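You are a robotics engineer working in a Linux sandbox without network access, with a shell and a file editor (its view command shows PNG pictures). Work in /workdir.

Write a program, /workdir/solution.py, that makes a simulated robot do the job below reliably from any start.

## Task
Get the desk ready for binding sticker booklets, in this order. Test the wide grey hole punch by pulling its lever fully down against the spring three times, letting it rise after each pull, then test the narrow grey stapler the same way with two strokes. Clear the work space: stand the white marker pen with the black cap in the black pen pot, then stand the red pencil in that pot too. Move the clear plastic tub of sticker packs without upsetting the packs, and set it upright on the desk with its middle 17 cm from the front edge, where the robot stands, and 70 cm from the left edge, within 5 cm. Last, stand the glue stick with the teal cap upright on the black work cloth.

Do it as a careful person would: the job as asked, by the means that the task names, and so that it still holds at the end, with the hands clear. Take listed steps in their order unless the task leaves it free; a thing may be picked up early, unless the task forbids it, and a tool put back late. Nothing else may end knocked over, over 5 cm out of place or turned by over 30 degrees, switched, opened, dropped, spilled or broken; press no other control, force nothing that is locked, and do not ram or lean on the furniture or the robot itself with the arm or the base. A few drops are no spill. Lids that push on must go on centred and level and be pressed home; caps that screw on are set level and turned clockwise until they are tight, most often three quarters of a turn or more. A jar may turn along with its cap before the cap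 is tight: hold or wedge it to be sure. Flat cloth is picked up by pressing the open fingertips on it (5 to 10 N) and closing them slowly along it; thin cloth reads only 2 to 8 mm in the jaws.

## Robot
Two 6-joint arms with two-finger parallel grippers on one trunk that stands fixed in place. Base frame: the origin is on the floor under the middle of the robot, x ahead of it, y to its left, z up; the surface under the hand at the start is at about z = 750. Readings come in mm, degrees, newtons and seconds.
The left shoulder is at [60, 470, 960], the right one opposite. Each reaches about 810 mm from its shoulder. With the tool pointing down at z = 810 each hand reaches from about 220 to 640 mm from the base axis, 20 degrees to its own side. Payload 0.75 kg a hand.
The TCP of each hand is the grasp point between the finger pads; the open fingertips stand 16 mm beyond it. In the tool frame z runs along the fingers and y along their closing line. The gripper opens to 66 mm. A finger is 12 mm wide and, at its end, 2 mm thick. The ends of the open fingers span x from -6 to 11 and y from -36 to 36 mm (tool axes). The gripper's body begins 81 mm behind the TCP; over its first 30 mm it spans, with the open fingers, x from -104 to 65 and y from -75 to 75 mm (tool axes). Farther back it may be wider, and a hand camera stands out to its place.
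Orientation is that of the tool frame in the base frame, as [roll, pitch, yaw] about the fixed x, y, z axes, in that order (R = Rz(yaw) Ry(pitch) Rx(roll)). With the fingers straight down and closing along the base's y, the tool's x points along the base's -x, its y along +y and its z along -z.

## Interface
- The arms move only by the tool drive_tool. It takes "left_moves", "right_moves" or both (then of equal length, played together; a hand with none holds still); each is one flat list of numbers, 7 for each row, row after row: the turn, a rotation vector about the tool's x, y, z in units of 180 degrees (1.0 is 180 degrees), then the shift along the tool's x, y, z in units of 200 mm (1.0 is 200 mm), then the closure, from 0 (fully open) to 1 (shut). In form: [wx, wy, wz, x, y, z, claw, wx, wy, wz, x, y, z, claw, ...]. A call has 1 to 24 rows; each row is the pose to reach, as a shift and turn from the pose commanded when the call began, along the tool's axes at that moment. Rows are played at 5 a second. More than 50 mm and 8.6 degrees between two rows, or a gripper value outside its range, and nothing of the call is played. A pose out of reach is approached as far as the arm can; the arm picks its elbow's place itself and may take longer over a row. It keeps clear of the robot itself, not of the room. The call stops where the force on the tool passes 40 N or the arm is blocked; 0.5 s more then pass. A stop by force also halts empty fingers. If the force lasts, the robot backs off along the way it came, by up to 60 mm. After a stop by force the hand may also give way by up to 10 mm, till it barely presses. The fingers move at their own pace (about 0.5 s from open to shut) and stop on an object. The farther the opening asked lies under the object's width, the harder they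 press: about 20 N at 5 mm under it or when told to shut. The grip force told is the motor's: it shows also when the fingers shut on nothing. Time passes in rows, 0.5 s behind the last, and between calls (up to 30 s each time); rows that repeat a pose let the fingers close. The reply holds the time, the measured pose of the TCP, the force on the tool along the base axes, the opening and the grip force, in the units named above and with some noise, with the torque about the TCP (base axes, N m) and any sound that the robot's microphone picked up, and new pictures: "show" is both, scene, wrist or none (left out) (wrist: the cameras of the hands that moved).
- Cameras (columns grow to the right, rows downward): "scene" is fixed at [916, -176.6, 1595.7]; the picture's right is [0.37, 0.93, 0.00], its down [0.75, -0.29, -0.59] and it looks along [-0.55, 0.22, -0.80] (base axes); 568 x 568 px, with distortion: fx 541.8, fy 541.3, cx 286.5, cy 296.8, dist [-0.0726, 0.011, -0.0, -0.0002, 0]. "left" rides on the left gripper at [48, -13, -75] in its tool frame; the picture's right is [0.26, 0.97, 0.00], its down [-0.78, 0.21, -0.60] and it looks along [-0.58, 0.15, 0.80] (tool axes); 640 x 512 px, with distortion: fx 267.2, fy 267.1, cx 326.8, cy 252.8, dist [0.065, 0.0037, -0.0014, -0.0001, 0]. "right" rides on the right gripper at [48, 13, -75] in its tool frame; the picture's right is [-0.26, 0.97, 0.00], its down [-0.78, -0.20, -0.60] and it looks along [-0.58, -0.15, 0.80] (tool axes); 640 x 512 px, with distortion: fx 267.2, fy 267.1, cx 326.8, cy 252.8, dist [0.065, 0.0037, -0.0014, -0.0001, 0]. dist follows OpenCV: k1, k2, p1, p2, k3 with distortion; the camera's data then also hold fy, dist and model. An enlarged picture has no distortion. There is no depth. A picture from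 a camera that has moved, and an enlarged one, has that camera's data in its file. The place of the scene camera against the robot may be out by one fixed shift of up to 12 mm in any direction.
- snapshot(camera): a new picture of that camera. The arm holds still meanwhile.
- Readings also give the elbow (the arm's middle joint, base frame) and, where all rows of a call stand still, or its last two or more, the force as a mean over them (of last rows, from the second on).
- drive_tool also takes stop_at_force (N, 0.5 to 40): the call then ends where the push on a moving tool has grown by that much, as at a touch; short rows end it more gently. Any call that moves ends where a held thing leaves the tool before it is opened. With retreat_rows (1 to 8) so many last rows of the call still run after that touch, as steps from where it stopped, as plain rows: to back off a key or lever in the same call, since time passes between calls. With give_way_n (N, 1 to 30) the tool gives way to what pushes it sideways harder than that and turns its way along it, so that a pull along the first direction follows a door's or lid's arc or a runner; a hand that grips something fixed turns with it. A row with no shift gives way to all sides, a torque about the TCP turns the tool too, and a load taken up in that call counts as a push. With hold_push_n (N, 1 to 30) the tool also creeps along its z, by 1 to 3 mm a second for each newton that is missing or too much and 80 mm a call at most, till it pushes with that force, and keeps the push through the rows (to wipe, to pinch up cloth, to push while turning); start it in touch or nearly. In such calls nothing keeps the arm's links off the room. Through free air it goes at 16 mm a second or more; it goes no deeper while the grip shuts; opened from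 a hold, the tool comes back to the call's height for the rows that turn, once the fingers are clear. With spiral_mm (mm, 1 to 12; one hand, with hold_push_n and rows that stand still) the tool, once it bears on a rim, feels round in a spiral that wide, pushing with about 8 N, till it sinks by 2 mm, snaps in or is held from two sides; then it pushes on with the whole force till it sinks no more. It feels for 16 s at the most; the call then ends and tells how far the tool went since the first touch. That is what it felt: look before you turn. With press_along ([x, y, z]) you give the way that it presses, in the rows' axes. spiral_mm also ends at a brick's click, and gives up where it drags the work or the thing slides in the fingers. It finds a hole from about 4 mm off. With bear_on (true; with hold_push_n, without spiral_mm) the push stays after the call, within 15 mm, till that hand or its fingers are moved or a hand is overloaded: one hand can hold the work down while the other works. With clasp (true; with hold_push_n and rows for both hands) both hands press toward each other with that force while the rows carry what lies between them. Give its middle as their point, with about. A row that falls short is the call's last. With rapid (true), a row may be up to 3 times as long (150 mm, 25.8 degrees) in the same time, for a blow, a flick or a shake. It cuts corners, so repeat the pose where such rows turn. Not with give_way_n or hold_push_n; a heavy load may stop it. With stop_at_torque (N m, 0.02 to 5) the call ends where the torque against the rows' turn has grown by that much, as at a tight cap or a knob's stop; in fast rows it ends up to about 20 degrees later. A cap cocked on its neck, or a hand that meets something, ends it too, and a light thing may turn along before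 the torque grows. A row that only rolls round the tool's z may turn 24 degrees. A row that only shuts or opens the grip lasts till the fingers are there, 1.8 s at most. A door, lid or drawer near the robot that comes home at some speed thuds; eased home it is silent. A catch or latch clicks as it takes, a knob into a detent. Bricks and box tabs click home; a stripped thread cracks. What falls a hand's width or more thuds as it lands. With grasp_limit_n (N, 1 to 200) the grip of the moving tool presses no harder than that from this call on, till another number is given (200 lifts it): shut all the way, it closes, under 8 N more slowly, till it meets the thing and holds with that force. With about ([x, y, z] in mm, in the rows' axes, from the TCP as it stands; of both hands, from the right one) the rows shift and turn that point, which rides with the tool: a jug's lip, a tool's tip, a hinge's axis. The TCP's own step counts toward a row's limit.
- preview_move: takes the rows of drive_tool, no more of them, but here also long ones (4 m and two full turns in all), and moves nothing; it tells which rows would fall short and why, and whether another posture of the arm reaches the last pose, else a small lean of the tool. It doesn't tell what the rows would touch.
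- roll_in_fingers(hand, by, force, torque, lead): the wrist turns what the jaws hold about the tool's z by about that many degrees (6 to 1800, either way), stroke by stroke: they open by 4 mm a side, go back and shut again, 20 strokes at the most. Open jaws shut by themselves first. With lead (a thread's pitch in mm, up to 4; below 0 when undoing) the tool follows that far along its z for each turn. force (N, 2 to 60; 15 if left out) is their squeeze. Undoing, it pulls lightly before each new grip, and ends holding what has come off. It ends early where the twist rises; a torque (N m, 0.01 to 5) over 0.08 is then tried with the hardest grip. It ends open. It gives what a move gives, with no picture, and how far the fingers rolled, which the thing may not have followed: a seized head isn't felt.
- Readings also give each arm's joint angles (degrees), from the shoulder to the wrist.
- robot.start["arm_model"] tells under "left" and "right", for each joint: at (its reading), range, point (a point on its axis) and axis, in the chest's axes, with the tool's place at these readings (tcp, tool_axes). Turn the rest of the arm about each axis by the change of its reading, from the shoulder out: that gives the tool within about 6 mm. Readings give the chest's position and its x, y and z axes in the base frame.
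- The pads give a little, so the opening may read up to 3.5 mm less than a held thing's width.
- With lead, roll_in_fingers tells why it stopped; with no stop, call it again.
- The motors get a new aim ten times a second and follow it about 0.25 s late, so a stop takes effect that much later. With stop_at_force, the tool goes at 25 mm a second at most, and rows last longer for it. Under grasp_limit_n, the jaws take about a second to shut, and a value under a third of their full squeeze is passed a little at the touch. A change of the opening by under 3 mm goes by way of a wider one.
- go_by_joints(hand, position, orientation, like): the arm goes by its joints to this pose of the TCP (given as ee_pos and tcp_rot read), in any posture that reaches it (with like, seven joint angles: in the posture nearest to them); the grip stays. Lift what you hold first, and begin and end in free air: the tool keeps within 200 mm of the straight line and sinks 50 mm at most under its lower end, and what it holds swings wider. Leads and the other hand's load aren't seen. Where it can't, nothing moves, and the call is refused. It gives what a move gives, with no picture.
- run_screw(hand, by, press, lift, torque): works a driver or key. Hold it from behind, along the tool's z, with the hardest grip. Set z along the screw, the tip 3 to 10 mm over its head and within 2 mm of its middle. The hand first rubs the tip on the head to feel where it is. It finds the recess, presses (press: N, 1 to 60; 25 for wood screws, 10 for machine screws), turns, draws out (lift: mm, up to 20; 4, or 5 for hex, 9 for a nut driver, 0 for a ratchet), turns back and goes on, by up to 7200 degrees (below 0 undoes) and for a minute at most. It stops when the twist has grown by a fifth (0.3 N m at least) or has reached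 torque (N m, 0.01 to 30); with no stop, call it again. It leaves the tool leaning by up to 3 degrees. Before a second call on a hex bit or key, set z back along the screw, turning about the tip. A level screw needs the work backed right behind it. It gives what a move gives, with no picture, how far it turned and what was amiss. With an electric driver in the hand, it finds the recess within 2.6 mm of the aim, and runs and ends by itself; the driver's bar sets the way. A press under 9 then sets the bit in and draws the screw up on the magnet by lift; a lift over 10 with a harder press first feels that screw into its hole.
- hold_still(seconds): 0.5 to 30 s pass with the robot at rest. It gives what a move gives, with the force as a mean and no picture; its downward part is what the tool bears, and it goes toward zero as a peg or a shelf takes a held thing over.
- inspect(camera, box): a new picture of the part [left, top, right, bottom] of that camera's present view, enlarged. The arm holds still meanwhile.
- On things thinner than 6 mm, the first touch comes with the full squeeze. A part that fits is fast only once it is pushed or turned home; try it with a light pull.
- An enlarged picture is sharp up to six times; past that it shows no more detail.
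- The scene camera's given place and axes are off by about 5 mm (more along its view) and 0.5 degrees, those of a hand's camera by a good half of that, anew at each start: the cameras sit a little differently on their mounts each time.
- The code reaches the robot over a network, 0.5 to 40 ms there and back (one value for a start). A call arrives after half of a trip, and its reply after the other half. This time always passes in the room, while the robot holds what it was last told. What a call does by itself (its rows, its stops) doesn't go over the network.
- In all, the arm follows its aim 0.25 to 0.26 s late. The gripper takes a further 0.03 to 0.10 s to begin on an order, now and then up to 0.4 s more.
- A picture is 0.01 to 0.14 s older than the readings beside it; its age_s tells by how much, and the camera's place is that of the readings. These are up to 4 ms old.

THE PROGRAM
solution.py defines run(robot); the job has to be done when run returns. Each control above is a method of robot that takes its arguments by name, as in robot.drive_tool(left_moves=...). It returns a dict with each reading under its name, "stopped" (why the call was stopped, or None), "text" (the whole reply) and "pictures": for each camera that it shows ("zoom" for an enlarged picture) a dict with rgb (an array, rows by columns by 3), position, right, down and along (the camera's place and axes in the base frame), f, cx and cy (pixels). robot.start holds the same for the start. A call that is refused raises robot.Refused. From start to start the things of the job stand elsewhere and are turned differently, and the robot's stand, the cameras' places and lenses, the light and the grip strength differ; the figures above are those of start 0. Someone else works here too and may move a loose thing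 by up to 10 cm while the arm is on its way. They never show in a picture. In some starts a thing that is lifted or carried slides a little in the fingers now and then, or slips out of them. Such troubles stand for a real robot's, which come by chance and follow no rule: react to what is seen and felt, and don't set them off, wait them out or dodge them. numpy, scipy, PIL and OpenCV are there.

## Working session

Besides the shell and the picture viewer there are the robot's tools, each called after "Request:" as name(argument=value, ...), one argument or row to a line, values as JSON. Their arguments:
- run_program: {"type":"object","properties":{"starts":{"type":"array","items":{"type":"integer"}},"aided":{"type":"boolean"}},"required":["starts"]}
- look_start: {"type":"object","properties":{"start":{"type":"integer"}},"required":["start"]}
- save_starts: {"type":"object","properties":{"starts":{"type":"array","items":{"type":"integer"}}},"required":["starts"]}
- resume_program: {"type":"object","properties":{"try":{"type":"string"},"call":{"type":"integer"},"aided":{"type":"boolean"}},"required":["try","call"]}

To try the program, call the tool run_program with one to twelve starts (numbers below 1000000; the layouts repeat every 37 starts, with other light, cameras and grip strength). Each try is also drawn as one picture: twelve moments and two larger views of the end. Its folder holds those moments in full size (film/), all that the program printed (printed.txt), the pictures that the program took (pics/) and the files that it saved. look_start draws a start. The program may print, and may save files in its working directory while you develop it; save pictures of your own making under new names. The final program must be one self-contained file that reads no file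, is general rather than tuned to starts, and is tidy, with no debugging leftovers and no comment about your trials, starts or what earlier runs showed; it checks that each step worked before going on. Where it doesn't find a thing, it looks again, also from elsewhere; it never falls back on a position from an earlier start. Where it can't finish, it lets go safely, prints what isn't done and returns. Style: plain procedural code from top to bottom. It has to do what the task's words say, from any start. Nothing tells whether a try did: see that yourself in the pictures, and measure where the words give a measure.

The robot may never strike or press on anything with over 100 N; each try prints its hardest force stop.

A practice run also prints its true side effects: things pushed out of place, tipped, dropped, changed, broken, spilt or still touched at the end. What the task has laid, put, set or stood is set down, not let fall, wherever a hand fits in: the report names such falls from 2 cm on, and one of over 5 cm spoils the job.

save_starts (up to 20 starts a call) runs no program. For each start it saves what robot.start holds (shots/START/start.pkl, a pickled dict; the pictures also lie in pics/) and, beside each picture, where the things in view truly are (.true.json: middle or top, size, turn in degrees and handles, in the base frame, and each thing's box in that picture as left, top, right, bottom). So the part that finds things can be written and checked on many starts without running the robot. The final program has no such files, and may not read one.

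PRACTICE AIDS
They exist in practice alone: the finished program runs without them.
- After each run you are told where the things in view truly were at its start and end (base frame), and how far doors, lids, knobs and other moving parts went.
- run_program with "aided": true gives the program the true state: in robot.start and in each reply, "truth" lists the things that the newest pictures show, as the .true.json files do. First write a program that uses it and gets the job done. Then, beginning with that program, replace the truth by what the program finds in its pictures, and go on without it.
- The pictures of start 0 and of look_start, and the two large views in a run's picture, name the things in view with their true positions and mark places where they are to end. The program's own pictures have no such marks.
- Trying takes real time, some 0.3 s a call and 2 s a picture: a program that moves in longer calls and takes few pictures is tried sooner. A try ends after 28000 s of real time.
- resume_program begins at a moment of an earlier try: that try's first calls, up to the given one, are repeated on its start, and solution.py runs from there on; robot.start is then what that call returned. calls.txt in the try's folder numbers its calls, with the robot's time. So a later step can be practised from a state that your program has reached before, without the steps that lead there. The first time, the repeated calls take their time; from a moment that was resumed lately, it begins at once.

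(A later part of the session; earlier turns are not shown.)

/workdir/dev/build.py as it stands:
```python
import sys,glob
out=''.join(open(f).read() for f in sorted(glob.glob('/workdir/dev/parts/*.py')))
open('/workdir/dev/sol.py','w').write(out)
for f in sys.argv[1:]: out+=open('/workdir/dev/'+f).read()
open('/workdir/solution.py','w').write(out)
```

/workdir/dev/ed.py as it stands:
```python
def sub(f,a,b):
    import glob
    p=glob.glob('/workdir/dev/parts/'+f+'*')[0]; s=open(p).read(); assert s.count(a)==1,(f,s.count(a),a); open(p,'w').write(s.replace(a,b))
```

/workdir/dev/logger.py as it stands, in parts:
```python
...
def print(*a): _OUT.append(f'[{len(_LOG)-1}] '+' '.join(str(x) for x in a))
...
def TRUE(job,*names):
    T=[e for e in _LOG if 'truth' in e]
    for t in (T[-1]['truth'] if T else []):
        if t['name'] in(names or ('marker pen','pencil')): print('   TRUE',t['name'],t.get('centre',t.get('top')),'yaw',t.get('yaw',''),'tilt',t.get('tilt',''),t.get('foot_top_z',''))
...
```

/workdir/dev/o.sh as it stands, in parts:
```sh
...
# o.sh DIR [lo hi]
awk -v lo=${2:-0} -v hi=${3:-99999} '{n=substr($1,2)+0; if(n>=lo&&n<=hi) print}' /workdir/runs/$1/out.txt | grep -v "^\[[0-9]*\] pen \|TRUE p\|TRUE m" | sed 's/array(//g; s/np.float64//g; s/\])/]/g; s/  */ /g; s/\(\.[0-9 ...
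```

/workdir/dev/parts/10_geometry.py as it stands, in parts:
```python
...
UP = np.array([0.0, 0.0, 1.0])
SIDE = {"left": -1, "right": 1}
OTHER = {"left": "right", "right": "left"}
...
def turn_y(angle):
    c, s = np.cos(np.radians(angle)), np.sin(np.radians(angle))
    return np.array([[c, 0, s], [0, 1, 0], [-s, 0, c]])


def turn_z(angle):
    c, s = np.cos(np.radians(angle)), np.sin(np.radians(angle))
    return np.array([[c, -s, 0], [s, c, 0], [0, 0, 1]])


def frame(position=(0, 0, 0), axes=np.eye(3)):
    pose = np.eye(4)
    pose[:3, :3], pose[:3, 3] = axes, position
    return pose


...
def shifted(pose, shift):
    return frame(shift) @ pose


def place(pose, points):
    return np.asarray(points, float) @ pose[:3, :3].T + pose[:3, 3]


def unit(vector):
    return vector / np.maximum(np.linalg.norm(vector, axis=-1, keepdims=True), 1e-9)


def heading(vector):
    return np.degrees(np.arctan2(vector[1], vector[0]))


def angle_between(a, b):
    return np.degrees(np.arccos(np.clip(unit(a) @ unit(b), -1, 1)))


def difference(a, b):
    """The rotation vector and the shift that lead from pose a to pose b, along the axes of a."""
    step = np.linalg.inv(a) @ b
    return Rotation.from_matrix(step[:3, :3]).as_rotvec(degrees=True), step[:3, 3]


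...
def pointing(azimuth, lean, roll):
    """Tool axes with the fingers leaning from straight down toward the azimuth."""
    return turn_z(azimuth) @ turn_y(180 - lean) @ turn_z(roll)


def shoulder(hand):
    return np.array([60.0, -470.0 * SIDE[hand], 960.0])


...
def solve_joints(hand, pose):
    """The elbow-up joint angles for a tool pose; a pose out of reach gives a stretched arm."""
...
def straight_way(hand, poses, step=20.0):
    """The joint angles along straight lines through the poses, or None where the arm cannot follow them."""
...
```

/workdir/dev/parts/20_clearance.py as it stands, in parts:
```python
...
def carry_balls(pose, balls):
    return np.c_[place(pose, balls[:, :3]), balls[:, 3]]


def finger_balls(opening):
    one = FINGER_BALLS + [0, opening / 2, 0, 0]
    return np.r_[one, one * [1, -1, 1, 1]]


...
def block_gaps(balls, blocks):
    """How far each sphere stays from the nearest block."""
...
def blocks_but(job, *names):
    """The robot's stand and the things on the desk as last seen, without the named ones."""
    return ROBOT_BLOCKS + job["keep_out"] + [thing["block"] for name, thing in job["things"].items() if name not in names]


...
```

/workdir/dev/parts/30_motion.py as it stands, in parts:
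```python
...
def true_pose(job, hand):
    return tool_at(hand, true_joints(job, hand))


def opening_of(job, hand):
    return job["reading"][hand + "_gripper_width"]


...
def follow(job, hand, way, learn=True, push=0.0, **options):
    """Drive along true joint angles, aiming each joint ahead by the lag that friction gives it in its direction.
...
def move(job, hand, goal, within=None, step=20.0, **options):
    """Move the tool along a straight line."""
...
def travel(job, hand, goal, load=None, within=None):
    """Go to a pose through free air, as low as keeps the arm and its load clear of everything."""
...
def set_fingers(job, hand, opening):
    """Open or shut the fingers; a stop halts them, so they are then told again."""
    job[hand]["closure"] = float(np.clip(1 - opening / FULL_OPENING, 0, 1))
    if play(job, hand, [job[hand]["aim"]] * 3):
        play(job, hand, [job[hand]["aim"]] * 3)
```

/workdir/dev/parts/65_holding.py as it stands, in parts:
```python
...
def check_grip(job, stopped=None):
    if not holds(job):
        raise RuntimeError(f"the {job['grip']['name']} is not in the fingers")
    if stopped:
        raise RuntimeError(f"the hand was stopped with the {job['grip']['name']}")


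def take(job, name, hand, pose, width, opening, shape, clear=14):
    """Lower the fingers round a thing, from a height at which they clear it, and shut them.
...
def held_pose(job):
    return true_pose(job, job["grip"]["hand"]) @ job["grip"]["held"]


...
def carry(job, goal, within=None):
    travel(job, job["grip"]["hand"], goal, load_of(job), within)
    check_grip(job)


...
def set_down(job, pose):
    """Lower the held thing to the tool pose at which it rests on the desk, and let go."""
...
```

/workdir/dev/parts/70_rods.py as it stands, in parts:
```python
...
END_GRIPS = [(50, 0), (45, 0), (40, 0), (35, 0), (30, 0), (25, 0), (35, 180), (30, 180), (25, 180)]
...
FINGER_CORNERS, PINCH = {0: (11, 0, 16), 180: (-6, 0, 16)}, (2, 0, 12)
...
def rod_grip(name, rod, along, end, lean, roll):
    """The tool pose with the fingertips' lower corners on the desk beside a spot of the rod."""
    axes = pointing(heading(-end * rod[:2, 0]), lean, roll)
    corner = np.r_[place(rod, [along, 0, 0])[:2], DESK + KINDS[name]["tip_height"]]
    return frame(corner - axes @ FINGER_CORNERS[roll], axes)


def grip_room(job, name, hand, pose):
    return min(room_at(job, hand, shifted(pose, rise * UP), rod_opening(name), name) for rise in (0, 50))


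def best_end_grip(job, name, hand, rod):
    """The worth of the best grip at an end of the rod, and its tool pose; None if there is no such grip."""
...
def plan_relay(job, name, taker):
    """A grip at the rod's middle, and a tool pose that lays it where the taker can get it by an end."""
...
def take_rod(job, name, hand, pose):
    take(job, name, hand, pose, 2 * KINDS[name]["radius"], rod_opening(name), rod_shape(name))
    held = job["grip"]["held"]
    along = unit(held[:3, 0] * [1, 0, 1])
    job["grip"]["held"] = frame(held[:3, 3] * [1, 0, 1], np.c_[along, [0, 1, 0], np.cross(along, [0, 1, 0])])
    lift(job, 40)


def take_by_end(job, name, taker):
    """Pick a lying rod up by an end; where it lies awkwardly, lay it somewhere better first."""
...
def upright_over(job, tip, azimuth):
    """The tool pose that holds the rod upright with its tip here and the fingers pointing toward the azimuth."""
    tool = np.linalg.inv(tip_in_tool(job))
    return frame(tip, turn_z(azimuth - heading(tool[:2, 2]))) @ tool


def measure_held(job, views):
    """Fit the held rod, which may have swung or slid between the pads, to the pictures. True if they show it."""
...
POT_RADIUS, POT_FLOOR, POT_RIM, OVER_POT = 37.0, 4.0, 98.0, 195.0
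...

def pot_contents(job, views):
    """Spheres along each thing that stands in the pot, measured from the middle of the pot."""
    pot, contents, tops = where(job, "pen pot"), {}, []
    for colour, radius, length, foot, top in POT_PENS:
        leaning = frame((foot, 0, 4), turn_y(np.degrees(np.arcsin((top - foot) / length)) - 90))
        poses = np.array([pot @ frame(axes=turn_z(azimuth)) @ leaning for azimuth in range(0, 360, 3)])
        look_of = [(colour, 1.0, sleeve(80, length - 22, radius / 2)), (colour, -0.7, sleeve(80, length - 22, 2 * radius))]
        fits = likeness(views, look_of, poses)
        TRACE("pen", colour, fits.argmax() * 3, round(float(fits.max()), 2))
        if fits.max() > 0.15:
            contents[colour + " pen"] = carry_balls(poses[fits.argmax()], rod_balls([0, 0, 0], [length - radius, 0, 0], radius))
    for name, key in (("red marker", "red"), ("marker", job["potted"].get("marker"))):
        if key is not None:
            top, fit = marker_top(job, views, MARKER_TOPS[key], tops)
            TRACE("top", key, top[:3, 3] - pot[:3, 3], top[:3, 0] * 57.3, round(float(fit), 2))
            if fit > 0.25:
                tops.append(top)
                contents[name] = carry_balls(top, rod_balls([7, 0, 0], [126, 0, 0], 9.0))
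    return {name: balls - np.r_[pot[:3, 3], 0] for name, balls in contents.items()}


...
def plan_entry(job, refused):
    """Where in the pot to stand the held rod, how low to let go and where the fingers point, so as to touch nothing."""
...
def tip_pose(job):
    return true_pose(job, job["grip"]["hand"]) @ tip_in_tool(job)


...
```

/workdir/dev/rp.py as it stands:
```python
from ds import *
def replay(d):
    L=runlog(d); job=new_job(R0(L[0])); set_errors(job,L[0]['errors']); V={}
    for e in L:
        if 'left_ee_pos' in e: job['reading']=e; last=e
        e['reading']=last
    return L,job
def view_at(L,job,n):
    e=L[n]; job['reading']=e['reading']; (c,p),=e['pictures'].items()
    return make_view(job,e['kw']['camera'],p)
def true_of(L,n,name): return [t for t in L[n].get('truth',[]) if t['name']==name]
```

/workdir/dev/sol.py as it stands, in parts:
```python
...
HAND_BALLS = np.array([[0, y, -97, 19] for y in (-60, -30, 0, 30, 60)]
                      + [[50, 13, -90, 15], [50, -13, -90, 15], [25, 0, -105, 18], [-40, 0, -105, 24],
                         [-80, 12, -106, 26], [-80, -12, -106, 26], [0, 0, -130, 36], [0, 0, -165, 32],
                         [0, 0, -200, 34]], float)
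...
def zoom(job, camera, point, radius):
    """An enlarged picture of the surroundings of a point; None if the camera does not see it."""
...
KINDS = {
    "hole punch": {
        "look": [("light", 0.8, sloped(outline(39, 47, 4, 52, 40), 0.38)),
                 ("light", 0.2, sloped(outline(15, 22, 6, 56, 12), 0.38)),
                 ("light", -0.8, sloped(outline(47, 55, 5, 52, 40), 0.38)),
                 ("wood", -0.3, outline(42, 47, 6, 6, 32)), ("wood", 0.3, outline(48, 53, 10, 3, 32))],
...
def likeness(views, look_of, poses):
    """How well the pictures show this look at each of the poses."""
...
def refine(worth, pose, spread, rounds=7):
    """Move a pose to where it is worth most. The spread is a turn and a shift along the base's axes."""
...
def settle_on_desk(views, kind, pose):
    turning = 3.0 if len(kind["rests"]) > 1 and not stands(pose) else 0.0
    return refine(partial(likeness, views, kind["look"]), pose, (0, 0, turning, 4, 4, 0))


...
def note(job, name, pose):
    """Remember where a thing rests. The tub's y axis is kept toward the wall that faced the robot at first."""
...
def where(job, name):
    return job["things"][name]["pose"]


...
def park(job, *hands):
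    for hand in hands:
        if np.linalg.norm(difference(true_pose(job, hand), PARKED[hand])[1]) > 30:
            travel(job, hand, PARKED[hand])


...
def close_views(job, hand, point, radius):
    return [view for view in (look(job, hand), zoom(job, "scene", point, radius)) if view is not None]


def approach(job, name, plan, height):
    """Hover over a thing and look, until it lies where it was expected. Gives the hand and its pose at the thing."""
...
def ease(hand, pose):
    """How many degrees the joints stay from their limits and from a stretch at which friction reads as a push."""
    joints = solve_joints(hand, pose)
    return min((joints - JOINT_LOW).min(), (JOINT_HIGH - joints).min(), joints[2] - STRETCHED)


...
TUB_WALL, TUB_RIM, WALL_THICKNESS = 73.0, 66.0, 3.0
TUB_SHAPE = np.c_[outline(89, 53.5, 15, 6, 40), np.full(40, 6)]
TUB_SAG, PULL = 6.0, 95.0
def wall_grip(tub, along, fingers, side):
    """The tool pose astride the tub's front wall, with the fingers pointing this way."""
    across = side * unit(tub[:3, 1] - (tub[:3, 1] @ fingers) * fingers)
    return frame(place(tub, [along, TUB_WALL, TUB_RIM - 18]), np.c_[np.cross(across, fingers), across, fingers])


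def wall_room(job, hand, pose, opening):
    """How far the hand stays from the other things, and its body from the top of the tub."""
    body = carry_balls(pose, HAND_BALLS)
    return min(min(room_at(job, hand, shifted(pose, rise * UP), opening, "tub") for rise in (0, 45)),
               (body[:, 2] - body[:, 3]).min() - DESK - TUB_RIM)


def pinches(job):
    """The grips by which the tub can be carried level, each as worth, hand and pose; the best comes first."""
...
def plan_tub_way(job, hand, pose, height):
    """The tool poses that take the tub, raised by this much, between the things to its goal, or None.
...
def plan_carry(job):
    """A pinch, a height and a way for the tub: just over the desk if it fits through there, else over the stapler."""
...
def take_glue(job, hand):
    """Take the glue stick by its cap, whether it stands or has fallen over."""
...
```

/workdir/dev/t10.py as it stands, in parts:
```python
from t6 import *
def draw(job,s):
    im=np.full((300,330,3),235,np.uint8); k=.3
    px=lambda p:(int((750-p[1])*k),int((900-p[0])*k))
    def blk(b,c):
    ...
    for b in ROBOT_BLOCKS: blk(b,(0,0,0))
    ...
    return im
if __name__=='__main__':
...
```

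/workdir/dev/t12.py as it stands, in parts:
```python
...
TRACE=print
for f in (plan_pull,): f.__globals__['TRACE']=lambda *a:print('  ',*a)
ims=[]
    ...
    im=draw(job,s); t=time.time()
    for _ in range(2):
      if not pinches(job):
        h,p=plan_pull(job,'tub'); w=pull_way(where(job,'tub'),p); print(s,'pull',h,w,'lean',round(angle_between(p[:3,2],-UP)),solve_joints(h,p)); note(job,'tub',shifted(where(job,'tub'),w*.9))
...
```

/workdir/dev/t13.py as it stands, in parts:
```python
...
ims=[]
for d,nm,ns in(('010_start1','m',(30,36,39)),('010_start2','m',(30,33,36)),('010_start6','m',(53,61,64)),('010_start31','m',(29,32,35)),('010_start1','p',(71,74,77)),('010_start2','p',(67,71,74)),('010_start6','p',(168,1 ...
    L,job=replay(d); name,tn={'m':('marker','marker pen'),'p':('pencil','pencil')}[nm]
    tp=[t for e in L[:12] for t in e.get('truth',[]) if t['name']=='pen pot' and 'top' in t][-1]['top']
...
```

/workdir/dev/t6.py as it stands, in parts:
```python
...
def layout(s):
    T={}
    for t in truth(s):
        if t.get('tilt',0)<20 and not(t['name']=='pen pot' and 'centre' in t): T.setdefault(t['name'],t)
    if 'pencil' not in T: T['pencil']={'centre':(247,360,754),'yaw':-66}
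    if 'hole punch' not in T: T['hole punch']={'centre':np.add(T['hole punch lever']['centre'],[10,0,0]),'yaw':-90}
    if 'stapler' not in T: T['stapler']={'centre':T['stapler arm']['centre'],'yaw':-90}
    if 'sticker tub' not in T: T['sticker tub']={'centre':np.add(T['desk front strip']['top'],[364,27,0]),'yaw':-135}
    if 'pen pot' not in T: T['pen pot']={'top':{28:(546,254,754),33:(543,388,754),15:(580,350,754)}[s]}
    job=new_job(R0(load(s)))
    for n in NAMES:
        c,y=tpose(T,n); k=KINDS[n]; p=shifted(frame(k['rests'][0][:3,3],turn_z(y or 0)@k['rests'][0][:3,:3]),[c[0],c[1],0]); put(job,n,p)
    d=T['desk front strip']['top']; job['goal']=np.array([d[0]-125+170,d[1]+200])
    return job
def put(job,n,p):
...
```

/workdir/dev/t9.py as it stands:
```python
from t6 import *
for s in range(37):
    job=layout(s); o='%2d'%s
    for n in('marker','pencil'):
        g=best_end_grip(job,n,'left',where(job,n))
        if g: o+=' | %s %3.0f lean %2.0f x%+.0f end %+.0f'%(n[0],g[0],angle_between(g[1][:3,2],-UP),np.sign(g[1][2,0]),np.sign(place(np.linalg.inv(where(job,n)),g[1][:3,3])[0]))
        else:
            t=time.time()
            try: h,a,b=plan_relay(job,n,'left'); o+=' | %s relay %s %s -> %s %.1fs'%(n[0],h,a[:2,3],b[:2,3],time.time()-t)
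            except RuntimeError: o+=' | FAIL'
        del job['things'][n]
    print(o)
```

```bash
cd /workdir/dev; cat >> ed.py <<'E'
def swap(f,a,b,new):
    import glob
    p=glob.glob('/workdir/dev/parts/'+f+'*')[0]; s=open(p).read(); i=s.index(a); j=s.index(b,i) if b else len(s); open(p,'w').write(s[:i]+new+s[j:])
E
python3 - <<'E'
from ed import sub,swap
sub('80','TUB_SAG, PULL = 6.0, 95.0','TUB_SAG, TUB_WEIGHT = 6.0, 6.5')
sub('80','TUB_RIM - 18]','TUB_RIM - 22]')
sub('80','''def pinches(job):
    """The grips''','''def pinches(job, least_ease):
    """The grips''')
sub('80','ease(hand, pose) > 7:','ease(hand, pose) > least_ease:')
swap('80','def pull_way','def plan_tub_way','''def best_pull(job, hand, pose):
    """The worth and the shift of the best pull from a pose. It runs through the tub's middle, so as not to turn it."""
    tub, options = where(job, "tub"), [(-999.0, np.zeros(3))]
    for length in (70, 100, 130):
        way = length * unit((pose[:3, 3] - tub[:3, 3]) * [1, 1, 0])
        room = min(wall_room(job, hand, shifted(pose, part * way), 36) for part in (0, 0.5, 1))
        gap = min(block_gaps(carry_balls(shifted(tub, part * way), TUB_SHAPE), blocks_but(job, "tub")).min()
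                  for part in (0.3, 0.6, 0.9))
        reach = np.linalg.norm(place(tub, [0, TUB_WALL, 0]) + way - shoulder(hand))
        if min(room, gap) > 4:
            options.append((min(room, 15) + min(gap, 25) - max(reach, 520) / 4, way))
    return max(options, key=lambda option: option[0])


def pulls(job):
    """The poses, with open fingers astride the front wall, from which a leaning hand can draw the tub nearer."""
    tub, options = where(job, "tub"), []
    for hand in SIDE:
        for along, lean, side in product(range(-50, 51, 25), (25, 32, 39, 46), (1, -1)):
            fingers = pointing(heading(tub[:3, 3] - shoulder(hand)), lean, 0)[:, 2]
            pose = shifted(wall_grip(tub, along, fingers, side), 2 * tub[:3, 1] + 3 * UP)
            worth, way = best_pull(job, hand, pose)
            if way.any():
                options.append((worth + 2 * min(ease(hand, pose), 14) - lean / 4, hand, pose))
    return sorted(options, key=lambda option: -option[0])


def first_of(options):
    if not options:
        raise RuntimeError("no hand gets at the tub")
    return options[0][1:]


def pull_nearer(job):
    hand, pose = approach(job, "tub", lambda job, name: first_of(pulls(job)), 70)
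    way, back = best_pull(job, hand, pose)[1], -50 * pose[:3, 2]
    set_fingers(job, hand, 36)
    if move(job, hand, shifted(pose, back), within=2.0) or move(job, hand, pose, step=6.0, learn=False) \\
            or true_pose(job, hand)[2, 3] - pose[2, 3] > 8:
        raise RuntimeError("the fingers did not get over the tub's wall")
    move(job, hand, shifted(pose, way), step=7.0, learn=False)
    drawn = (true_pose(job, hand)[:3, 3] - pose[:3, 3]) * [1, 1, 0]
    drawn -= 14 * unit(drawn)
    TRACE("pulled", way, drawn, true_pose(job, hand)[2, 3] - pose[2, 3], job["reading"]["stopped"], job["reading"][hand + "_ft_force"])
    note(job, "tub", shifted(where(job, "tub"), drawn))
    move(job, hand, shifted(pose, drawn), step=6.0, learn=False)
    move(job, hand, shifted(pose, drawn + back), step=10.0)


''')
sub('80','''np.r_[finger_balls(10)[2:7:2], finger_balls(10)[9::2], HAND_BALLS])]''','''np.r_[finger_balls(10)[2::2], HAND_BALLS])]''')
swap('80','def plan_carry','def tub_at_goal','''def plan_carry(job):
    """A pinch, a height and a way for the tub: just over the desk if it fits through there, else over the stapler."""
    for height in (16, 80):
        for _, hand, pose in pinches(job, 4)[:4]:
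            way = plan_tub_way(job, hand, pose, height)
            if way is not None and straight_way(hand, way) is not None:
                return hand, pose, height, way
    raise RuntimeError("there is no way for the tub")


def carry_tub(job):
    approach(job, "tub", lambda job, name: first_of(pinches(job, 4)), 70)
    hand, pose, height, way = plan_carry(job)
    park(job, OTHER[hand])
    travel(job, hand, shifted(pose, 70 * UP))
    take(job, "tub", hand, pose, WALL_THICKNESS, 24, TUB_SHAPE, clear=48)
    job[hand]["weight"] = TUB_WEIGHT
    check_grip(job, move(job, hand, way[0], step=4.0, learn=False))
    zoom(job, "scene", held_pose(job)[:3, 3], 200); TRACE("lifted", true_pose(job, hand)[:3, 3] - way[0][:3, 3], job["reading"][hand + "_ft_force"]); TRUE(job, "sticker tub")
    for part in np.array_split(np.array(way), len(way) // 14 + 1):
        joints = straight_way(hand, [true_pose(job, hand), *part])
        check_grip(job, joints is None or follow(job, hand, joints, learn=False))
        job["tub_front"] = held_pose(job)[:3, 1]
        zoom(job, "scene", held_pose(job)[:3, 3], 200); TRACE("carry", true_pose(job, hand)[:3, 3] - part[-1][:3, 3], held_pose(job)[:3, 3], heading(held_pose(job)[:2, 0]), opening_of(job, hand)); TRUE(job, "sticker tub")
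    set_down(job, shifted(way[-1], -height * UP))


''')
sub('80','''    for _ in range(2):
        if not pinches(job):
            pull_nearer(job)
''','''    for least_ease in (13, 8, 4):
        if not pinches(job, least_ease) and pulls(job):
            pull_nearer(job)
''')
sub('10','from functools import partial\n','from functools import partial\nfrom itertools import product\n')
sub('85','''    for _ in range(3):
        carry(job, upright_over(job, foot + 25 * UP, azimuth))
        measure_held(job, close_views(job, hand, foot + 70 * UP, 110))
        TRUE(job, "glue stick")
        if angle_between(tip_pose(job)[:3, 2], UP) < 5:
            break
''','''    carry(job, upright_over(job, foot + 20 * UP, azimuth), within=2.0)
''')
sub('85','''        job["grip"]["held"] = job["grip"]["held"].copy()
        job["grip"]["held"][1, 3], job["grip"]["end"] = 0, 1
''','''        job["grip"]["held"][1, 3], job["grip"]["end"] = 0, 1
''')
E
python3 build.py; sed -i 's/    for _ in range(2):/    for le in (13,8,4):/; s/if not pinches(job):/if not pinches(job,le) and pulls(job):/; s/h,p=plan_pull(job,.tub.); w=pull_way(where(job,.tub.),p)/h,p=first_of(pulls(job)); w=best_pull(job,h,p)[1]/; s/for f in (plan_pull,)/for f in (pulls,)/; s/w\*.9/w*.8/' t12.py; (timeout 550 python3 t12.py 0 9 34 6 1 2 5 11 > o1; ) ; cut -c1-170 o1
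```

```text
0 pull left [-89.4  44.7   0. ] lean 25 [  31.3   44.4   76.6   -0.5   34.  -104.8]
   way left 16 34 1273 gap 3 end 13.029880272707173 120 reach 504
   way left 16 34 1272 gap 4 end 13.029880272707173 120 reach 527
   way left 16 34 2286 gap -2 end 13.029880272707173 120 reach 514
   way left 16 40 1347 gap 3 end 3.7730660107067844 -6 reach 532
   way left 80 26 445 gap 20 end 3.7730660107067844 -12 reach 504
0 carry left 80 lean 6 [  23.2  -12.2   74.9    1.9   44.9 -127. ] [  34.1   34.6  142.4    4.7   64.7 -107.1] 16.4s
9 pull left [-98.1  19.6   0. ] lean 32 [38.1 46.  75.9 -4.7 26.2 84.8]
   way left 16 34 796 gap 11 end 12.701358761976637 120 reach 535
9 carry left 16 lean 6 [ 35.6  21.4  66.8  -8.3  46.7 -99.9] [ 51.6  46.  112.8   1.1  62.7  40.9] 4.8s
34 pull left [-98.1  19.6   0. ] lean 32 [38.1 46.  75.9 -4.7 26.2 84.8]
   way left 16 34 776 gap 11 end 12.701358761976637 120 reach 535
34 carry left 16 lean 6 [ 35.6  21.4  66.8  -8.3  46.7 -99.9] [ 51.6  46.  112.8   1.1  63.4  40.9] 5.7s
6 pull right [-98.1  19.6   0. ] lean 25 [37.5 47.6 70.2 -4.6 37.4 -3.2]
   way right 16 28 607 gap 16 end 2.7456689857567196 120 reach 532
6 carry right 16 lean 30 [  44.3   39.7   69.7   -9.7   25.9 -124.6] [52.4 47.4 84.8 34.9 73.2  7.8] 4.6s
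1 pull left [-116.3   58.1    0. ] lean 25 [35.3 49.6 66.3 -0.7 39.1 79.7]
   way left 16 32 510 gap 16 end 5.337175475655018 -6 reach 506
1 carry left 16 lean 6 [27.1  2.9 77.8 -6.9 28.4 66.7] [ 42.8  40.3 142.9   4.2  56.  150.9] 3.7s
2 pull left [-98.1  19.6   0. ] lean 25 [37.1 36.9 91.4 -3.9 26.8 83.9]
   way left 16 31 764 gap 13 end 20.72873696027813 -42 reach 466
2 carry left 16 lean 6 [12.   2.  90.5  1.5 32.1  8.6] [ 34.2  33.6 144.2  10.6  50.   78.3] 4.9s
5 pull left [-116.3   58.1    0. ] lean 25 [41.9 47.9 69.6 -1.4 37.5 87.3]
   way left 16 26 972 gap 9 end 20.925405758030024 54 reach 497
   way left 16 28 927 gap 8 end 14.774341386945848 66 reach 497
5 carry left 16 lean 6 [ 41.8  10.6  80.8  -9.6  37.  -93.5] [ 66.1  38.7 131.1   0.4  54.5   4.3] 6.7s
11 pull right [-98.1  19.6   0. ] lean 25 [37.5 47.6 70.2 -4.6 37.4 -3.2]
   way right 16 28 602 gap 16 end 2.7456689857567196 120 reach 532
11 carry right 16 lean 30 [  44.3   39.7   69.7   -9.7   25.9 -124.6] [52.4 47.4 84.8 34.9 73.2  7.8] 4.9s
```

View /workdir/viz/a.png

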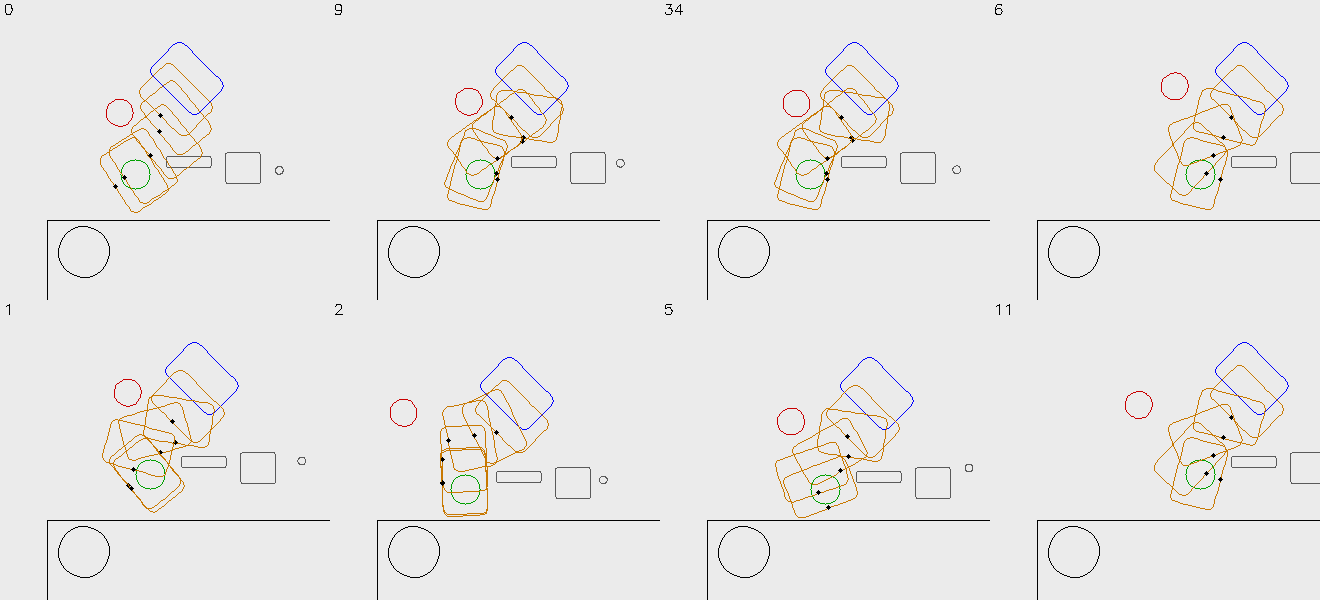

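```bash
cd /workdir/dev; (timeout 400 python3 t9.py > o1 2>&1 &) ; cat > t14.py <<'E'
from rp import *
pot_contents.__globals__['TRACE']=lambda *a:print('   ',*a) if a[0] in('top','entry') else None
for d,nm,ns,k in(('010_start1','m',10,30),('010_start2','m',10,30),('010_start6','m',9,53),('010_start31','m',10,29),('010_start1','p',49,71),('010_start2','p',46,67),('010_start6','p',75,168)):
    L,job=replay(d); name,tn={'m':('marker','marker pen'),'p':('pencil','pencil')}[nm]; job['keep_out']=[]
    tp=[t for e in L[:ns+2] for t in e.get('truth',[]) if t['name']=='pen pot' and 'top' in t][-1]
    V=[view_at(L,job,n) for n in (ns,ns+1)]
    note(job,'pen pot',settle_on_desk(V,KINDS['pen pot'],frame((tp['top'][0]+2,tp['top'][1]+2,750)))[0])
    print(d,nm,'potyaw',tp['yaw'],[(np.subtract(t['centre'],tp['top'])[:2],t['tilt']) for t in true_of(L,ns,'marker pen') if t['tilt']>30])
    if nm=='p': job['potted']['marker']={'010_start1':-1,'010_start2':1,'010_start6':-1}[d]
    job['contents']=pot_contents(job,V)
    rod=frame((400,300,750+KINDS[name]['radius']),np.eye(3)); pose=rod_grip(name,rod,KINDS[name]['length']/2-14,1,48,0)
    job['grip']={'name':name,'hand':'left','held':np.linalg.inv(pose)@rod,'end':1,'width':2*KINDS[name]['radius']}
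    t=time.time(); plan_entry(job,[]); print('    %.1fs'%(time.time()-t))
E
python3 t14.py 2>&1 | sed 's/np.float64//g; s/array//g; s/\(\.[0-9]\)[0-9]*/\1/g' | cut -c1-170; sleep 100; cut -c1-150 o1 | grep -i "relay\|fail\|Error"; awk '{print $6,$14}' o1 | sort | uniq -c | sort -rn | head -12
```

```text
010_start1 m potyaw -83.0 []
    top red [  0.9  15.  139.3] [  0.3  -0.3 -57.3] 1.0
    entry ((11.8), ([-16.5,  21. ,   0. ]), 8.0, 12, (0.4), (0.0)) 864
    0.6s
010_start2 m potyaw -117.0 []
    top red [  9.7  11.3 137.2] [  0.7  -0.5 -57.3] 1.1
    entry ((14.1), ([ 3. , -7.5,  0. ]), 18.0, 36, (1.4), (2.2)) 1152
    0.9s
010_start6 m potyaw -88.0 []
    top red [  4.1  16.6 138.8] [ -0.1  -0.5 -57.3] 1.0
    entry ((-1.2), ([ 6. , -4.5,  0. ]), 18.0, -42, (2.2), (-5.3)) 288
    0.4s
010_start31 m potyaw 38.0 []
    top red [-13.1  -6.3 137.5] [  0.2   0.2 -57.3] 1.1
    entry ((14.4), ([6., 0., 0.]), 18.0, 12, (1.5), (3.6)) 792
    0.8s
010_start1 p potyaw -84.0 [(([ 12., -15.]), 89)]
    top red [  0.6  14.2 138.9] [ -1.4  -1.4 -57.3] 0.8
    top -1 [ 12.7  -7.5 136.9] [ -2.    0.1 -57.3] 0.5
    entry ((26.9), ([15., 24.,  0.]), 8.0, 6, (4.6), (9.6)) 756
    0.7s
010_start2 p potyaw -120.0 [(([-12., -11.]), 101), (([-13.,  14.]), 110)]
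    top red [-29.7   2.7 137.6] [ -0.1   0.3 -57.3] 0.6
    top 1 [-23.9 -18.7 135.8] [  0.6   0.1 -57.3] 0.6
    entry (30.1, ([12., 15.,  0.]), 8.0, 36, (12.1), (10.3)) 1116
    0.7s
010_start6 p potyaw -88.0 [(([  4., -12.]), 90)]
    top red [  4.1  16.4 136.7] [  0.3  -0.2 -57.3] 1.0
    top -1 [  7.3  -9.9 138. ] [ -0.2   0.1 -57.3] 0.7
    entry ((14.2), ([-13.5, -25.5,   0. ]), 8.0, -18, (4.0), (7.9)) 180
    0.2s
```

```bash
cd /workdir/dev; cat o1 | cut -c1-130 | head -40; python3 - <<'E'
from t6 import *
o=[]
for s in range(37):
    job=layout(s); p=where(job,'pen pot')[:3,3]; o.append((round(min(np.hypot(*(p-shoulder(h))[:2]) for h in SIDE)),s))
print(sorted(o)[::-1][:16])
E
```

```text
[(646, 6), (623, 18), (608, 14), (598, 21), (588, 29), (585, 36), (585, 26), (580, 10), (578, 20), (578, 19), (577, 23), (567, 17), (565, 31), (558, 13), (558, 3), (551, 1)]
```

```bash
cd /workdir/dev; pkill -f t9.py; python3 - <<'E'
from ed import sub,swap
sub('70','END_GRIPS = [(50, 0),','END_GRIPS = [(55, 0), (50, 0),')
swap('70','def best_end_grip','def plan_relay','''def best_end_grip(job, name, hand, rod, bound_for):
    """The worth and the tool pose of the best grip at an end of the rod, or None.

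    The grip must also let the hand hold the rod upright with its lower tip at the point that it is bound for.
    """
    kind, options = KINDS[name], []
    for (end, inset), (lean, roll) in product(kind["insets"].items(), END_GRIPS):
        pose = rod_grip(name, rod, end * (kind["length"] / 2 - inset), end, lean, roll)
        upright = frame(bound_for + (kind["length"] - inset) * UP, pointing(heading(bound_for - shoulder(hand)), 90 - lean, 180))
        spare = solve_joints(hand, upright @ frame((0, 0, -16)))[2] - 36
        room = grip_room(job, name, hand, pose) if spare > 0 else 0
        if room > 3:
            worth = min(lean, kind["best_lean"]) + min(room, 8) + min(ease(hand, pose), 12) + min(spare, 24) / 2
            options.append((worth - inset, pose))
    return max(options, key=lambda option: option[0], default=None)


''')
sub('70','def plan_relay(job, name, taker):','def plan_relay(job, name, taker, bound_for):')
sub('70','''        grip = best_end_grip(job, name, taker, new)
        if grip is not None and grip[0] > 62 - max(KINDS[name]["insets"].values()):''','''        grip = best_end_grip(job, name, taker, new, bound_for)
        if grip is not None and grip[0] > 58 - max(KINDS[name]["insets"].values()):''')
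sub('70','def take_by_end(job, name, taker):','def take_by_end(job, name, taker, bound_for):')
sub('70','''        grip = best_end_grip(job, name, taker, where(job, name))
        return plan_relay(job, name, taker)[:2]''','''        grip = best_end_grip(job, name, taker, where(job, name), bound_for)
        return plan_relay(job, name, taker, bound_for)[:2]''')
sub('70','hand, pose, laid = plan_relay(job, name, taker)','hand, pose, laid = plan_relay(job, name, taker, bound_for)')
sub('70','take_by_end(job, name, hand)','take_by_end(job, name, hand, where(job, "pen pot")[:3, 3] + OVER_POT * UP)')
sub('85','def take_glue(job, hand):','def take_glue(job, hand, foot):')
sub('85','take_by_end(job, name, hand)','take_by_end(job, name, hand, foot + 20 * UP)')
sub('85','take_glue(job, hand)\n','take_glue(job, hand, foot)\n')
sub('50','"insets": {1: 13, -1: 15}, "tip_height": 1.0,','"insets": {1: 8, -1: 10}, "tip_height": 1.0, "best_lean": 55,')
sub('50','"insets": {1: 16, -1: 27}, "tip_height": -1.0, "flanks"','"insets": {1: 16, -1: 27}, "tip_height": -1.0, "best_lean": 42,\n        "flanks"')
sub('50','"insets": {1: 22}, "tip_height": 2.0}','"insets": {1: 22}, "tip_height": 2.0, "best_lean": 45}')
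sub('70','for drop in (4, 9, 14)','for drop in (4, 9, 15)')
swap('70','    tops = [pot + [x, y, 139]','    return top, likeness','''    spots = [pot + [x, y, 0] for x in range(-33, 34, 3) for y in range(-33, 34, 3) if np.hypot(x, y) < 35]
    poses = np.array([frame(spot_xy + 139 * UP, turn_y(90)) for spot_xy in spots
                      if all(np.linalg.norm(spot_xy[:2] - other[:2, 3]) > 15 for other in others)])
    top, _ = refine(partial(likeness, views, look_of), poses[likeness(views, look_of, poses).argmax()], (3, 3, 0, 2, 2, 1), 4)
    downs = [unit(foot + POT_FLOOR * UP - top[:3, 3]) for foot in spots if np.linalg.norm(foot - pot) < 30]
    poses = np.array([frame(top[:3, 3], turn_z(heading(down)) @ turn_y(angle_between(down, UP) - 90)) for down in downs])
    top, _ = refine(worth, poses[worth(poses).argmax()], (1.5, 1.5, 0, 1.5, 1.5, 1), 6)
''')
sub('70','- 0.05 * np.log1p(slant ** 2)','- 0.03 * np.log1p(slant ** 2)')
E
python3 build.py; sed -i "s/-14,1,48,0)/-(9 if nm=='m' else 18),1,(55 if nm=='m' else 45)-10*('t6' in d),0)/" t14.py; python3 t14.py 2>&1 | sed 's/np.float64//g; s/array//g; s/\(\.[0-9]\)[0-9]*/\1/g' | cut -c1-170
sed -i "s/g=best_end_grip(job,n,'left',where(job,n))/B=where(job,'pen pot')[:3,3]+195*UP; g=best_end_grip(job,n,'left',where(job,n),B)/; s/plan_relay(job,n,'left')/plan_relay(job,n,'left',B)/; s/    print(o)/    print(o,flush=True)/" t9.py; timeout 400 python3 t9.py | cut -c1-150
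```

```text
010_start1 m potyaw -83.0 []
    top red [  0.9  14.5 138.7] [  0.3   0.2 -57.3] 1.0
    entry ((10.3), ([ 7.5, -4.5,  0. ]), 19.0, -36, (1.7), (0.1)) 792
    0.6s
010_start2 m potyaw -117.0 []
    top red [  9.5  11.3 137. ] [  0.8  -0.7 -57.3] 1.1
    entry ((18.9), ([-4.5, -3. ,  0. ]), 19.0, 36, (2.0), (5.9)) 1224
    0.7s
010_start6 m potyaw -88.0 []
    top red [  3.6  16.3 139. ] [  0.1  -0.4 -57.3] 1.0
    entry ((2.6), ([ 6. , -4.5,  0. ]), 19.0, -24, (2.1), (-2.8)) 396
    0.3s
010_start31 m potyaw 38.0 []
    top red [-13.2  -6.4 136.7] [  0.5   0.6 -57.3] 1.1
    entry ((11.6), ([6. , 1.5, 0. ]), 19.0, 12, (1.1), (4.5)) 684
    0.4s
010_start1 p potyaw -84.0 [(([ 12., -15.]), 89)]
    top red [  0.8  14.4 138.8] [ -1.6  -1.7 -57.3] 0.8
    top -1 [ 12.7  -7.7 137. ] [ -1.9   0.3 -57.3] 0.5
    entry ((27.6), ([15., 24.,  0.]), 8.0, -42, (4.4), (8.8)) 792
    0.5s
010_start2 p potyaw -120.0 [(([-12., -11.]), 101), (([-13.,  14.]), 110)]
    top red [-29.2   4.6 137. ] [ 21.1   3.7 -53.2] 0.7
    top 1 [-25.6 -19.8 135.8] [  7.7   9.6 -56. ] 0.6
    entry ((29.3), ([  9., -24.,   0.]), 8.0, -54, (7.3), (7.1)) 1080
    0.8s
010_start6 p potyaw -88.0 [(([  4., -12.]), 90)]
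    top red [  3.8  16.1 136.9] [  0.   -0.4 -57.3] 1.0
    top -1 [  7.2  -9.9 138.1] [ -0.2  -0.  -57.3] 0.6
    entry ((20.8), ([-13.5, -25.5,   0. ]), 8.0, -12, (4.0), (5.8)) 432
    0.4s
 0 | FAIL | p  50 lean 35 x+1 end +1
 1 | FAIL | p  29 lean 30 x-1 end -1
 2 | FAIL | p  40 lean 35 x+1 end -1
 3 | FAIL | p  51 lean 35 x+1 end +1
 4 | FAIL | p relay left [239.9 289.4] -> [280. 286.] 0.4s
 5 | m relay left [346.6 200.4] -> [280.8 201.3] 0.7s | p relay left [327.  325.4] -> [313.  325.2] 0.3s
 6 | FAIL | p relay left [314.6 110. ] -> [310. 126.] 0.2s
 7 | FAIL | p  41 lean 40 x-1 end -1
 8 | FAIL | p relay left [287.4 376.2] -> [307.  365.2] 0.4s
 9 | FAIL | p  47 lean 55 x-1 end -1
10 | FAIL | p relay left [262.  245.6] -> [280. 229.] 0.4s
11 | FAIL | p  56 lean 40 x-1 end +1
12 | FAIL | p  35 lean 30 x+1 end -1
13 | FAIL | p  47 lean 55 x-1 end -1
14 | FAIL | p  34 lean 30 x-1 end -1
15 | FAIL | p  29 lean 25 x-1 end -1
16 | FAIL | p  25 lean 30 x-1 end -1
17 | FAIL | p  40 lean 35 x+1 end -1
18 | FAIL | p  45 lean 45 x-1 end -1
19 | FAIL | p  51 lean 35 x+1 end +1
20 | FAIL | p  58 lean 50 x-1 end +1
21 | FAIL | p  56 lean 45 x-1 end +1
22 | FAIL | p relay left [292.7 231.8] -> [313.  245.2] 0.5s
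23 | FAIL | p relay left [261.7  32.8] -> [280.  29.] 0.3s
24 | FAIL | p  33 lean 30 x+1 end -1
25 | FAIL | p relay left [305.1 235.6] -> [310. 246.] 0.3s
26 | FAIL | p  44 lean 30 x-1 end +1
27 | FAIL | p  31 lean 30 x-1 end -1
28 | FAIL | p  47 lean 45 x-1 end -1
29 | FAIL | p relay left [311.5 316.9] -> [313.  325.2] 0.4s
```

```bash
cd /workdir/dev; python3 - <<'E'
from t6 import *
job=layout(2); rod=where(job,'marker'); B=where(job,'pen pot')[:3,3]+195*UP; print(rod[:3,3],B,job['keep_out'])
for end in(1,-1):
  for lean,roll in END_GRIPS[:5]:
    pose=rod_grip('marker',rod,end*58,end,lean,roll)
    up=frame(B+126*UP,pointing(heading(B-shoulder('left')),90-lean,180))
    print(end,lean,round(grip_room(job,'marker','left',pose),1),solve_joints('left',up@frame((0,0,-16))))
E
```

```text
[394. 231. 759.] [524. 505. 945.] [(620, 100, 0, 210, 500, 0, 930.0)]
1 55 -36.0 [  -4.3   -3.4   96.4   -0.    52.1 -180. ]
1 50 -36.0 [  -4.3   -6.   101.5   -0.    44.6 -180. ]
1 45 -36.0 [  -4.3   -8.3  106.4   -0.    36.9 -180. ]
1 40 -36.0 [  -4.3  -10.3  111.1   -0.    29.2 -180. ]
1 35 -36.0 [ -4.3 -11.8 115.6   0.   21.3 180. ]
-1 55 -25.0 [  -4.3   -3.4   96.4   -0.    52.1 -180. ]
-1 50 -25.0 [  -4.3   -6.   101.5   -0.    44.6 -180. ]
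-1 45 -25.0 [  -4.3   -8.3  106.4   -0.    36.9 -180. ]
-1 40 -22.5 [  -4.3  -10.3  111.1   -0.    29.2 -180. ]
-1 35 -22.5 [ -4.3 -11.8 115.6   0.   21.3 180. ]
```

```bash
cd /workdir/dev; sed -i "s/^    return job$/    b=where(job,'tub')@frame((0,185 if where(job,'tub')[0,1]>0 else -185,0)); job['keep_out']=[(*b[:2,3],heading(b[:2,0]),220,100,0,860)]\n    return job/" t6.py; timeout 500 python3 t9.py | cut -c1-150 | sed 's/ lean /L/g; s/ end /e/g; s/  */ /g' | paste - - | cut -c1-230
```

```text
 0 | m relay left [423.3 224.8] -> [454.5 209.5] 0.4s | p 50L35 x+1e+1	 1 | m 77L55 x-1e-1 | p 36L30 x-1e+1
 2 | m 79L55 x-1e+1 | p 40L35 x+1e-1	 3 | m 79L55 x-1e+1 | p 51L35 x+1e+1
 4 | m 79L55 x-1e+1 | p relay left [239.9 289.4] -> [274.8 283. ] 0.2s	 5 | m relay left [341.5 189. ] -> [340. 189.] 0.2s | p relay left [327. 325.4] -> [345.2 323. ] 0.4s
 6 | m 50L50 x-1e-1 | p relay left [314.6 110. ] -> [310. 126.] 0.4s	 7 | m 75L55 x-1e+1 | p 58L45 x-1e+1
 8 | m 52L30 x-1e-1 | p 40L35 x+1e-1	 9 | m 57L35 x-1e-1 | p 58L50 x-1e+1
10 | m 79L55 x-1e+1 | p 55L45 x-1e+1	11 | m relay right [ 437.4 -143. ] -> [ 460. -109.] 0.3s | p 56L40 x-1e+1
12 | m 69L50 x-1e-1 | p 35L30 x+1e-1	13 | m 79L55 x-1e+1 | p 58L50 x-1e+1
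14 | m 74L50 x-1e+1 | p 45L40 x-1e-1	15 | m 77L55 x-1e-1 | p 43L30 x-1e+1
16 | m 73L55 x-1e-1 | p 45L30 x-1e+1	17 | m 72L55 x-1e-1 | p 54L45 x-1e+1
18 | m 73L50 x-1e+1 | p 57L45 x-1e+1	19 | m 77L55 x-1e-1 | p 51L35 x+1e+1
20 | m 79L55 x-1e+1 | p 58L50 x-1e+1	21 | m 62L55 x-1e+1 | p 56L45 x-1e+1
22 | m 77L55 x-1e-1 | p 47L55 x-1e-1	23 | m 78L55 x-1e+1 | p 58L50 x-1e+1
24 | m 67L45 x-1e-1 | p 58L50 x-1e+1	25 | m 77L55 x-1e-1 | p relay left [316.1 222.6] -> [319.5 234.5] 0.2s
26 | m 53L35 x-1e-1 | p 44L30 x-1e+1	27 | m 79L55 x-1e+1 | p 43L30 x+1e+1
28 | m 70L50 x-1e-1 | p 47L45 x-1e-1	29 | m 77L55 x-1e-1 | p 47L45 x-1e-1
30 | m 73L50 x-1e+1 | p 47L55 x-1e-1	31 | m 79L55 x-1e+1 | p 58L45 x-1e+1
32 | m 73L50 x-1e+1 | p 17L25 x-1e-1	33 | m 79L55 x-1e+1 | p 46L30 x-1e+1
34 | m 70L50 x-1e+1 | p 46L45 x-1e-1	35 | m 77L55 x-1e-1 | p 48L35 x-1e+1
36 | m 69L45 x-1e+1 | p 58L50 x-1e+1	
```

```bash
cd /workdir/dev; python3 - <<'E'
from ed import sub,swap
sub('50','"best_lean": 55,','"best_lean": 55, "good_grip": 60,')
sub('50','"best_lean": 42,','"best_lean": 42, "good_grip": 33,')
sub('50','"best_lean": 45}','"best_lean": 45, "good_grip": 30}')
sub('70','''grip[0] > 58 - max(KINDS[name]["insets"].values()):''','''grip[0] > KINDS[name]["good_grip"] + 4:''')
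sub('70','''                    return hand, pose, new @ np.linalg.inv(rod) @ pose
    raise RuntimeError(f"no hand gets at the {name}")
''','''                    return hand, pose, new @ np.linalg.inv(rod) @ pose
    return None
''')
sub('70','''lays it where the taker can get it by an end."""''','''lays it where the taker can get it by an end; or None."""''')
sub('70','''    for new in places:
''','''    for new in places if grips else []:
''')
swap('70','def take_by_end','def tip_in_tool','''def take_by_end(job, name, taker, bound_for):
    """Pick a lying rod up by an end; where it lies awkwardly, lay it somewhere better first."""
    def plan(job, name):
        grip = best_end_grip(job, name, taker, where(job, name), bound_for)
        awkward = grip is None or grip[0] < KINDS[name]["good_grip"] and not relaid
        job["relay"] = plan_relay(job, name, taker, bound_for) if awkward else None
        if job["relay"] is None and grip is None:
            raise RuntimeError(f"no hand gets at the {name}")
        return (taker, grip[1]) if job["relay"] is None else job["relay"][:2]

    for relaid in (False, True, True):
        hand, pose = approach(job, name, plan, 55)
        end = np.sign(place(np.linalg.inv(where(job, name)), place(pose, PINCH))[0])
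        take_rod(job, name, hand, pose)
        if job["relay"] is None:
            job["grip"]["end"] = end
            return
        carry(job, shifted(job["relay"][2], 25 * UP), within=2.0)
        set_down(job, shifted(job["relay"][2], 1.5 * UP))
    raise RuntimeError(f"the {name} could not be taken by an end")


''')
E
python3 build.py logger.py; python3 - <<'E'
from t6 import *
for s,n in((6,'marker'),(8,'marker'),(9,'marker'),(26,'marker'),(32,'pencil'),(5,'marker'),(0,'marker'),(11,'marker'),(6,'pencil')):
    job=layout(s); B=where(job,'pen pot')[:3,3]+195*UP
    if n=='pencil': del job['things']['marker']
    t=time.time(); r=plan_relay(job,n,'left',B); print(s,n,r and (r[0],r[1][:2,3],r[2][:2,3],difference(r[1],r[2])[0]),'%.1f'%(time.time()-t))
E
```

```text
6 marker ('right', array([466.3, -98.9]), array([460., -51.]), array([-0.,  0., -9.])) 0.6
8 marker ('left', array([457.5, 192.9]), array([430., 211.]), array([-0.,  0., -8.])) 0.3
9 marker ('left', array([464.6, 116. ]), array([460.,  91.]), array([ 0., -0.,  2.])) 0.2
26 marker ('right', array([469. , -39.3]), array([460. , -78.3]), array([-0.,  0., -0.])) 0.3
32 pencil ('left', array([243.3, 268.2]), array([280., 269.]), array([ 0., -0., 12.])) 0.2
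5 marker ('left', array([341.5, 189. ]), array([340., 189.]), array([ -0.,   0., -24.])) 0.2
0 marker ('left', array([423.3, 224.8]), array([454.5, 209.5]), array([ -0.,   0., -42.])) 0.4
11 marker ('right', array([ 437.4, -143. ]), array([ 460., -109.]), array([ 0., -0., 25.])) 0.3
6 pencil ('left', array([314.6, 110. ]), array([310., 126.]), array([-0., -0., 34.])) 0.2
```

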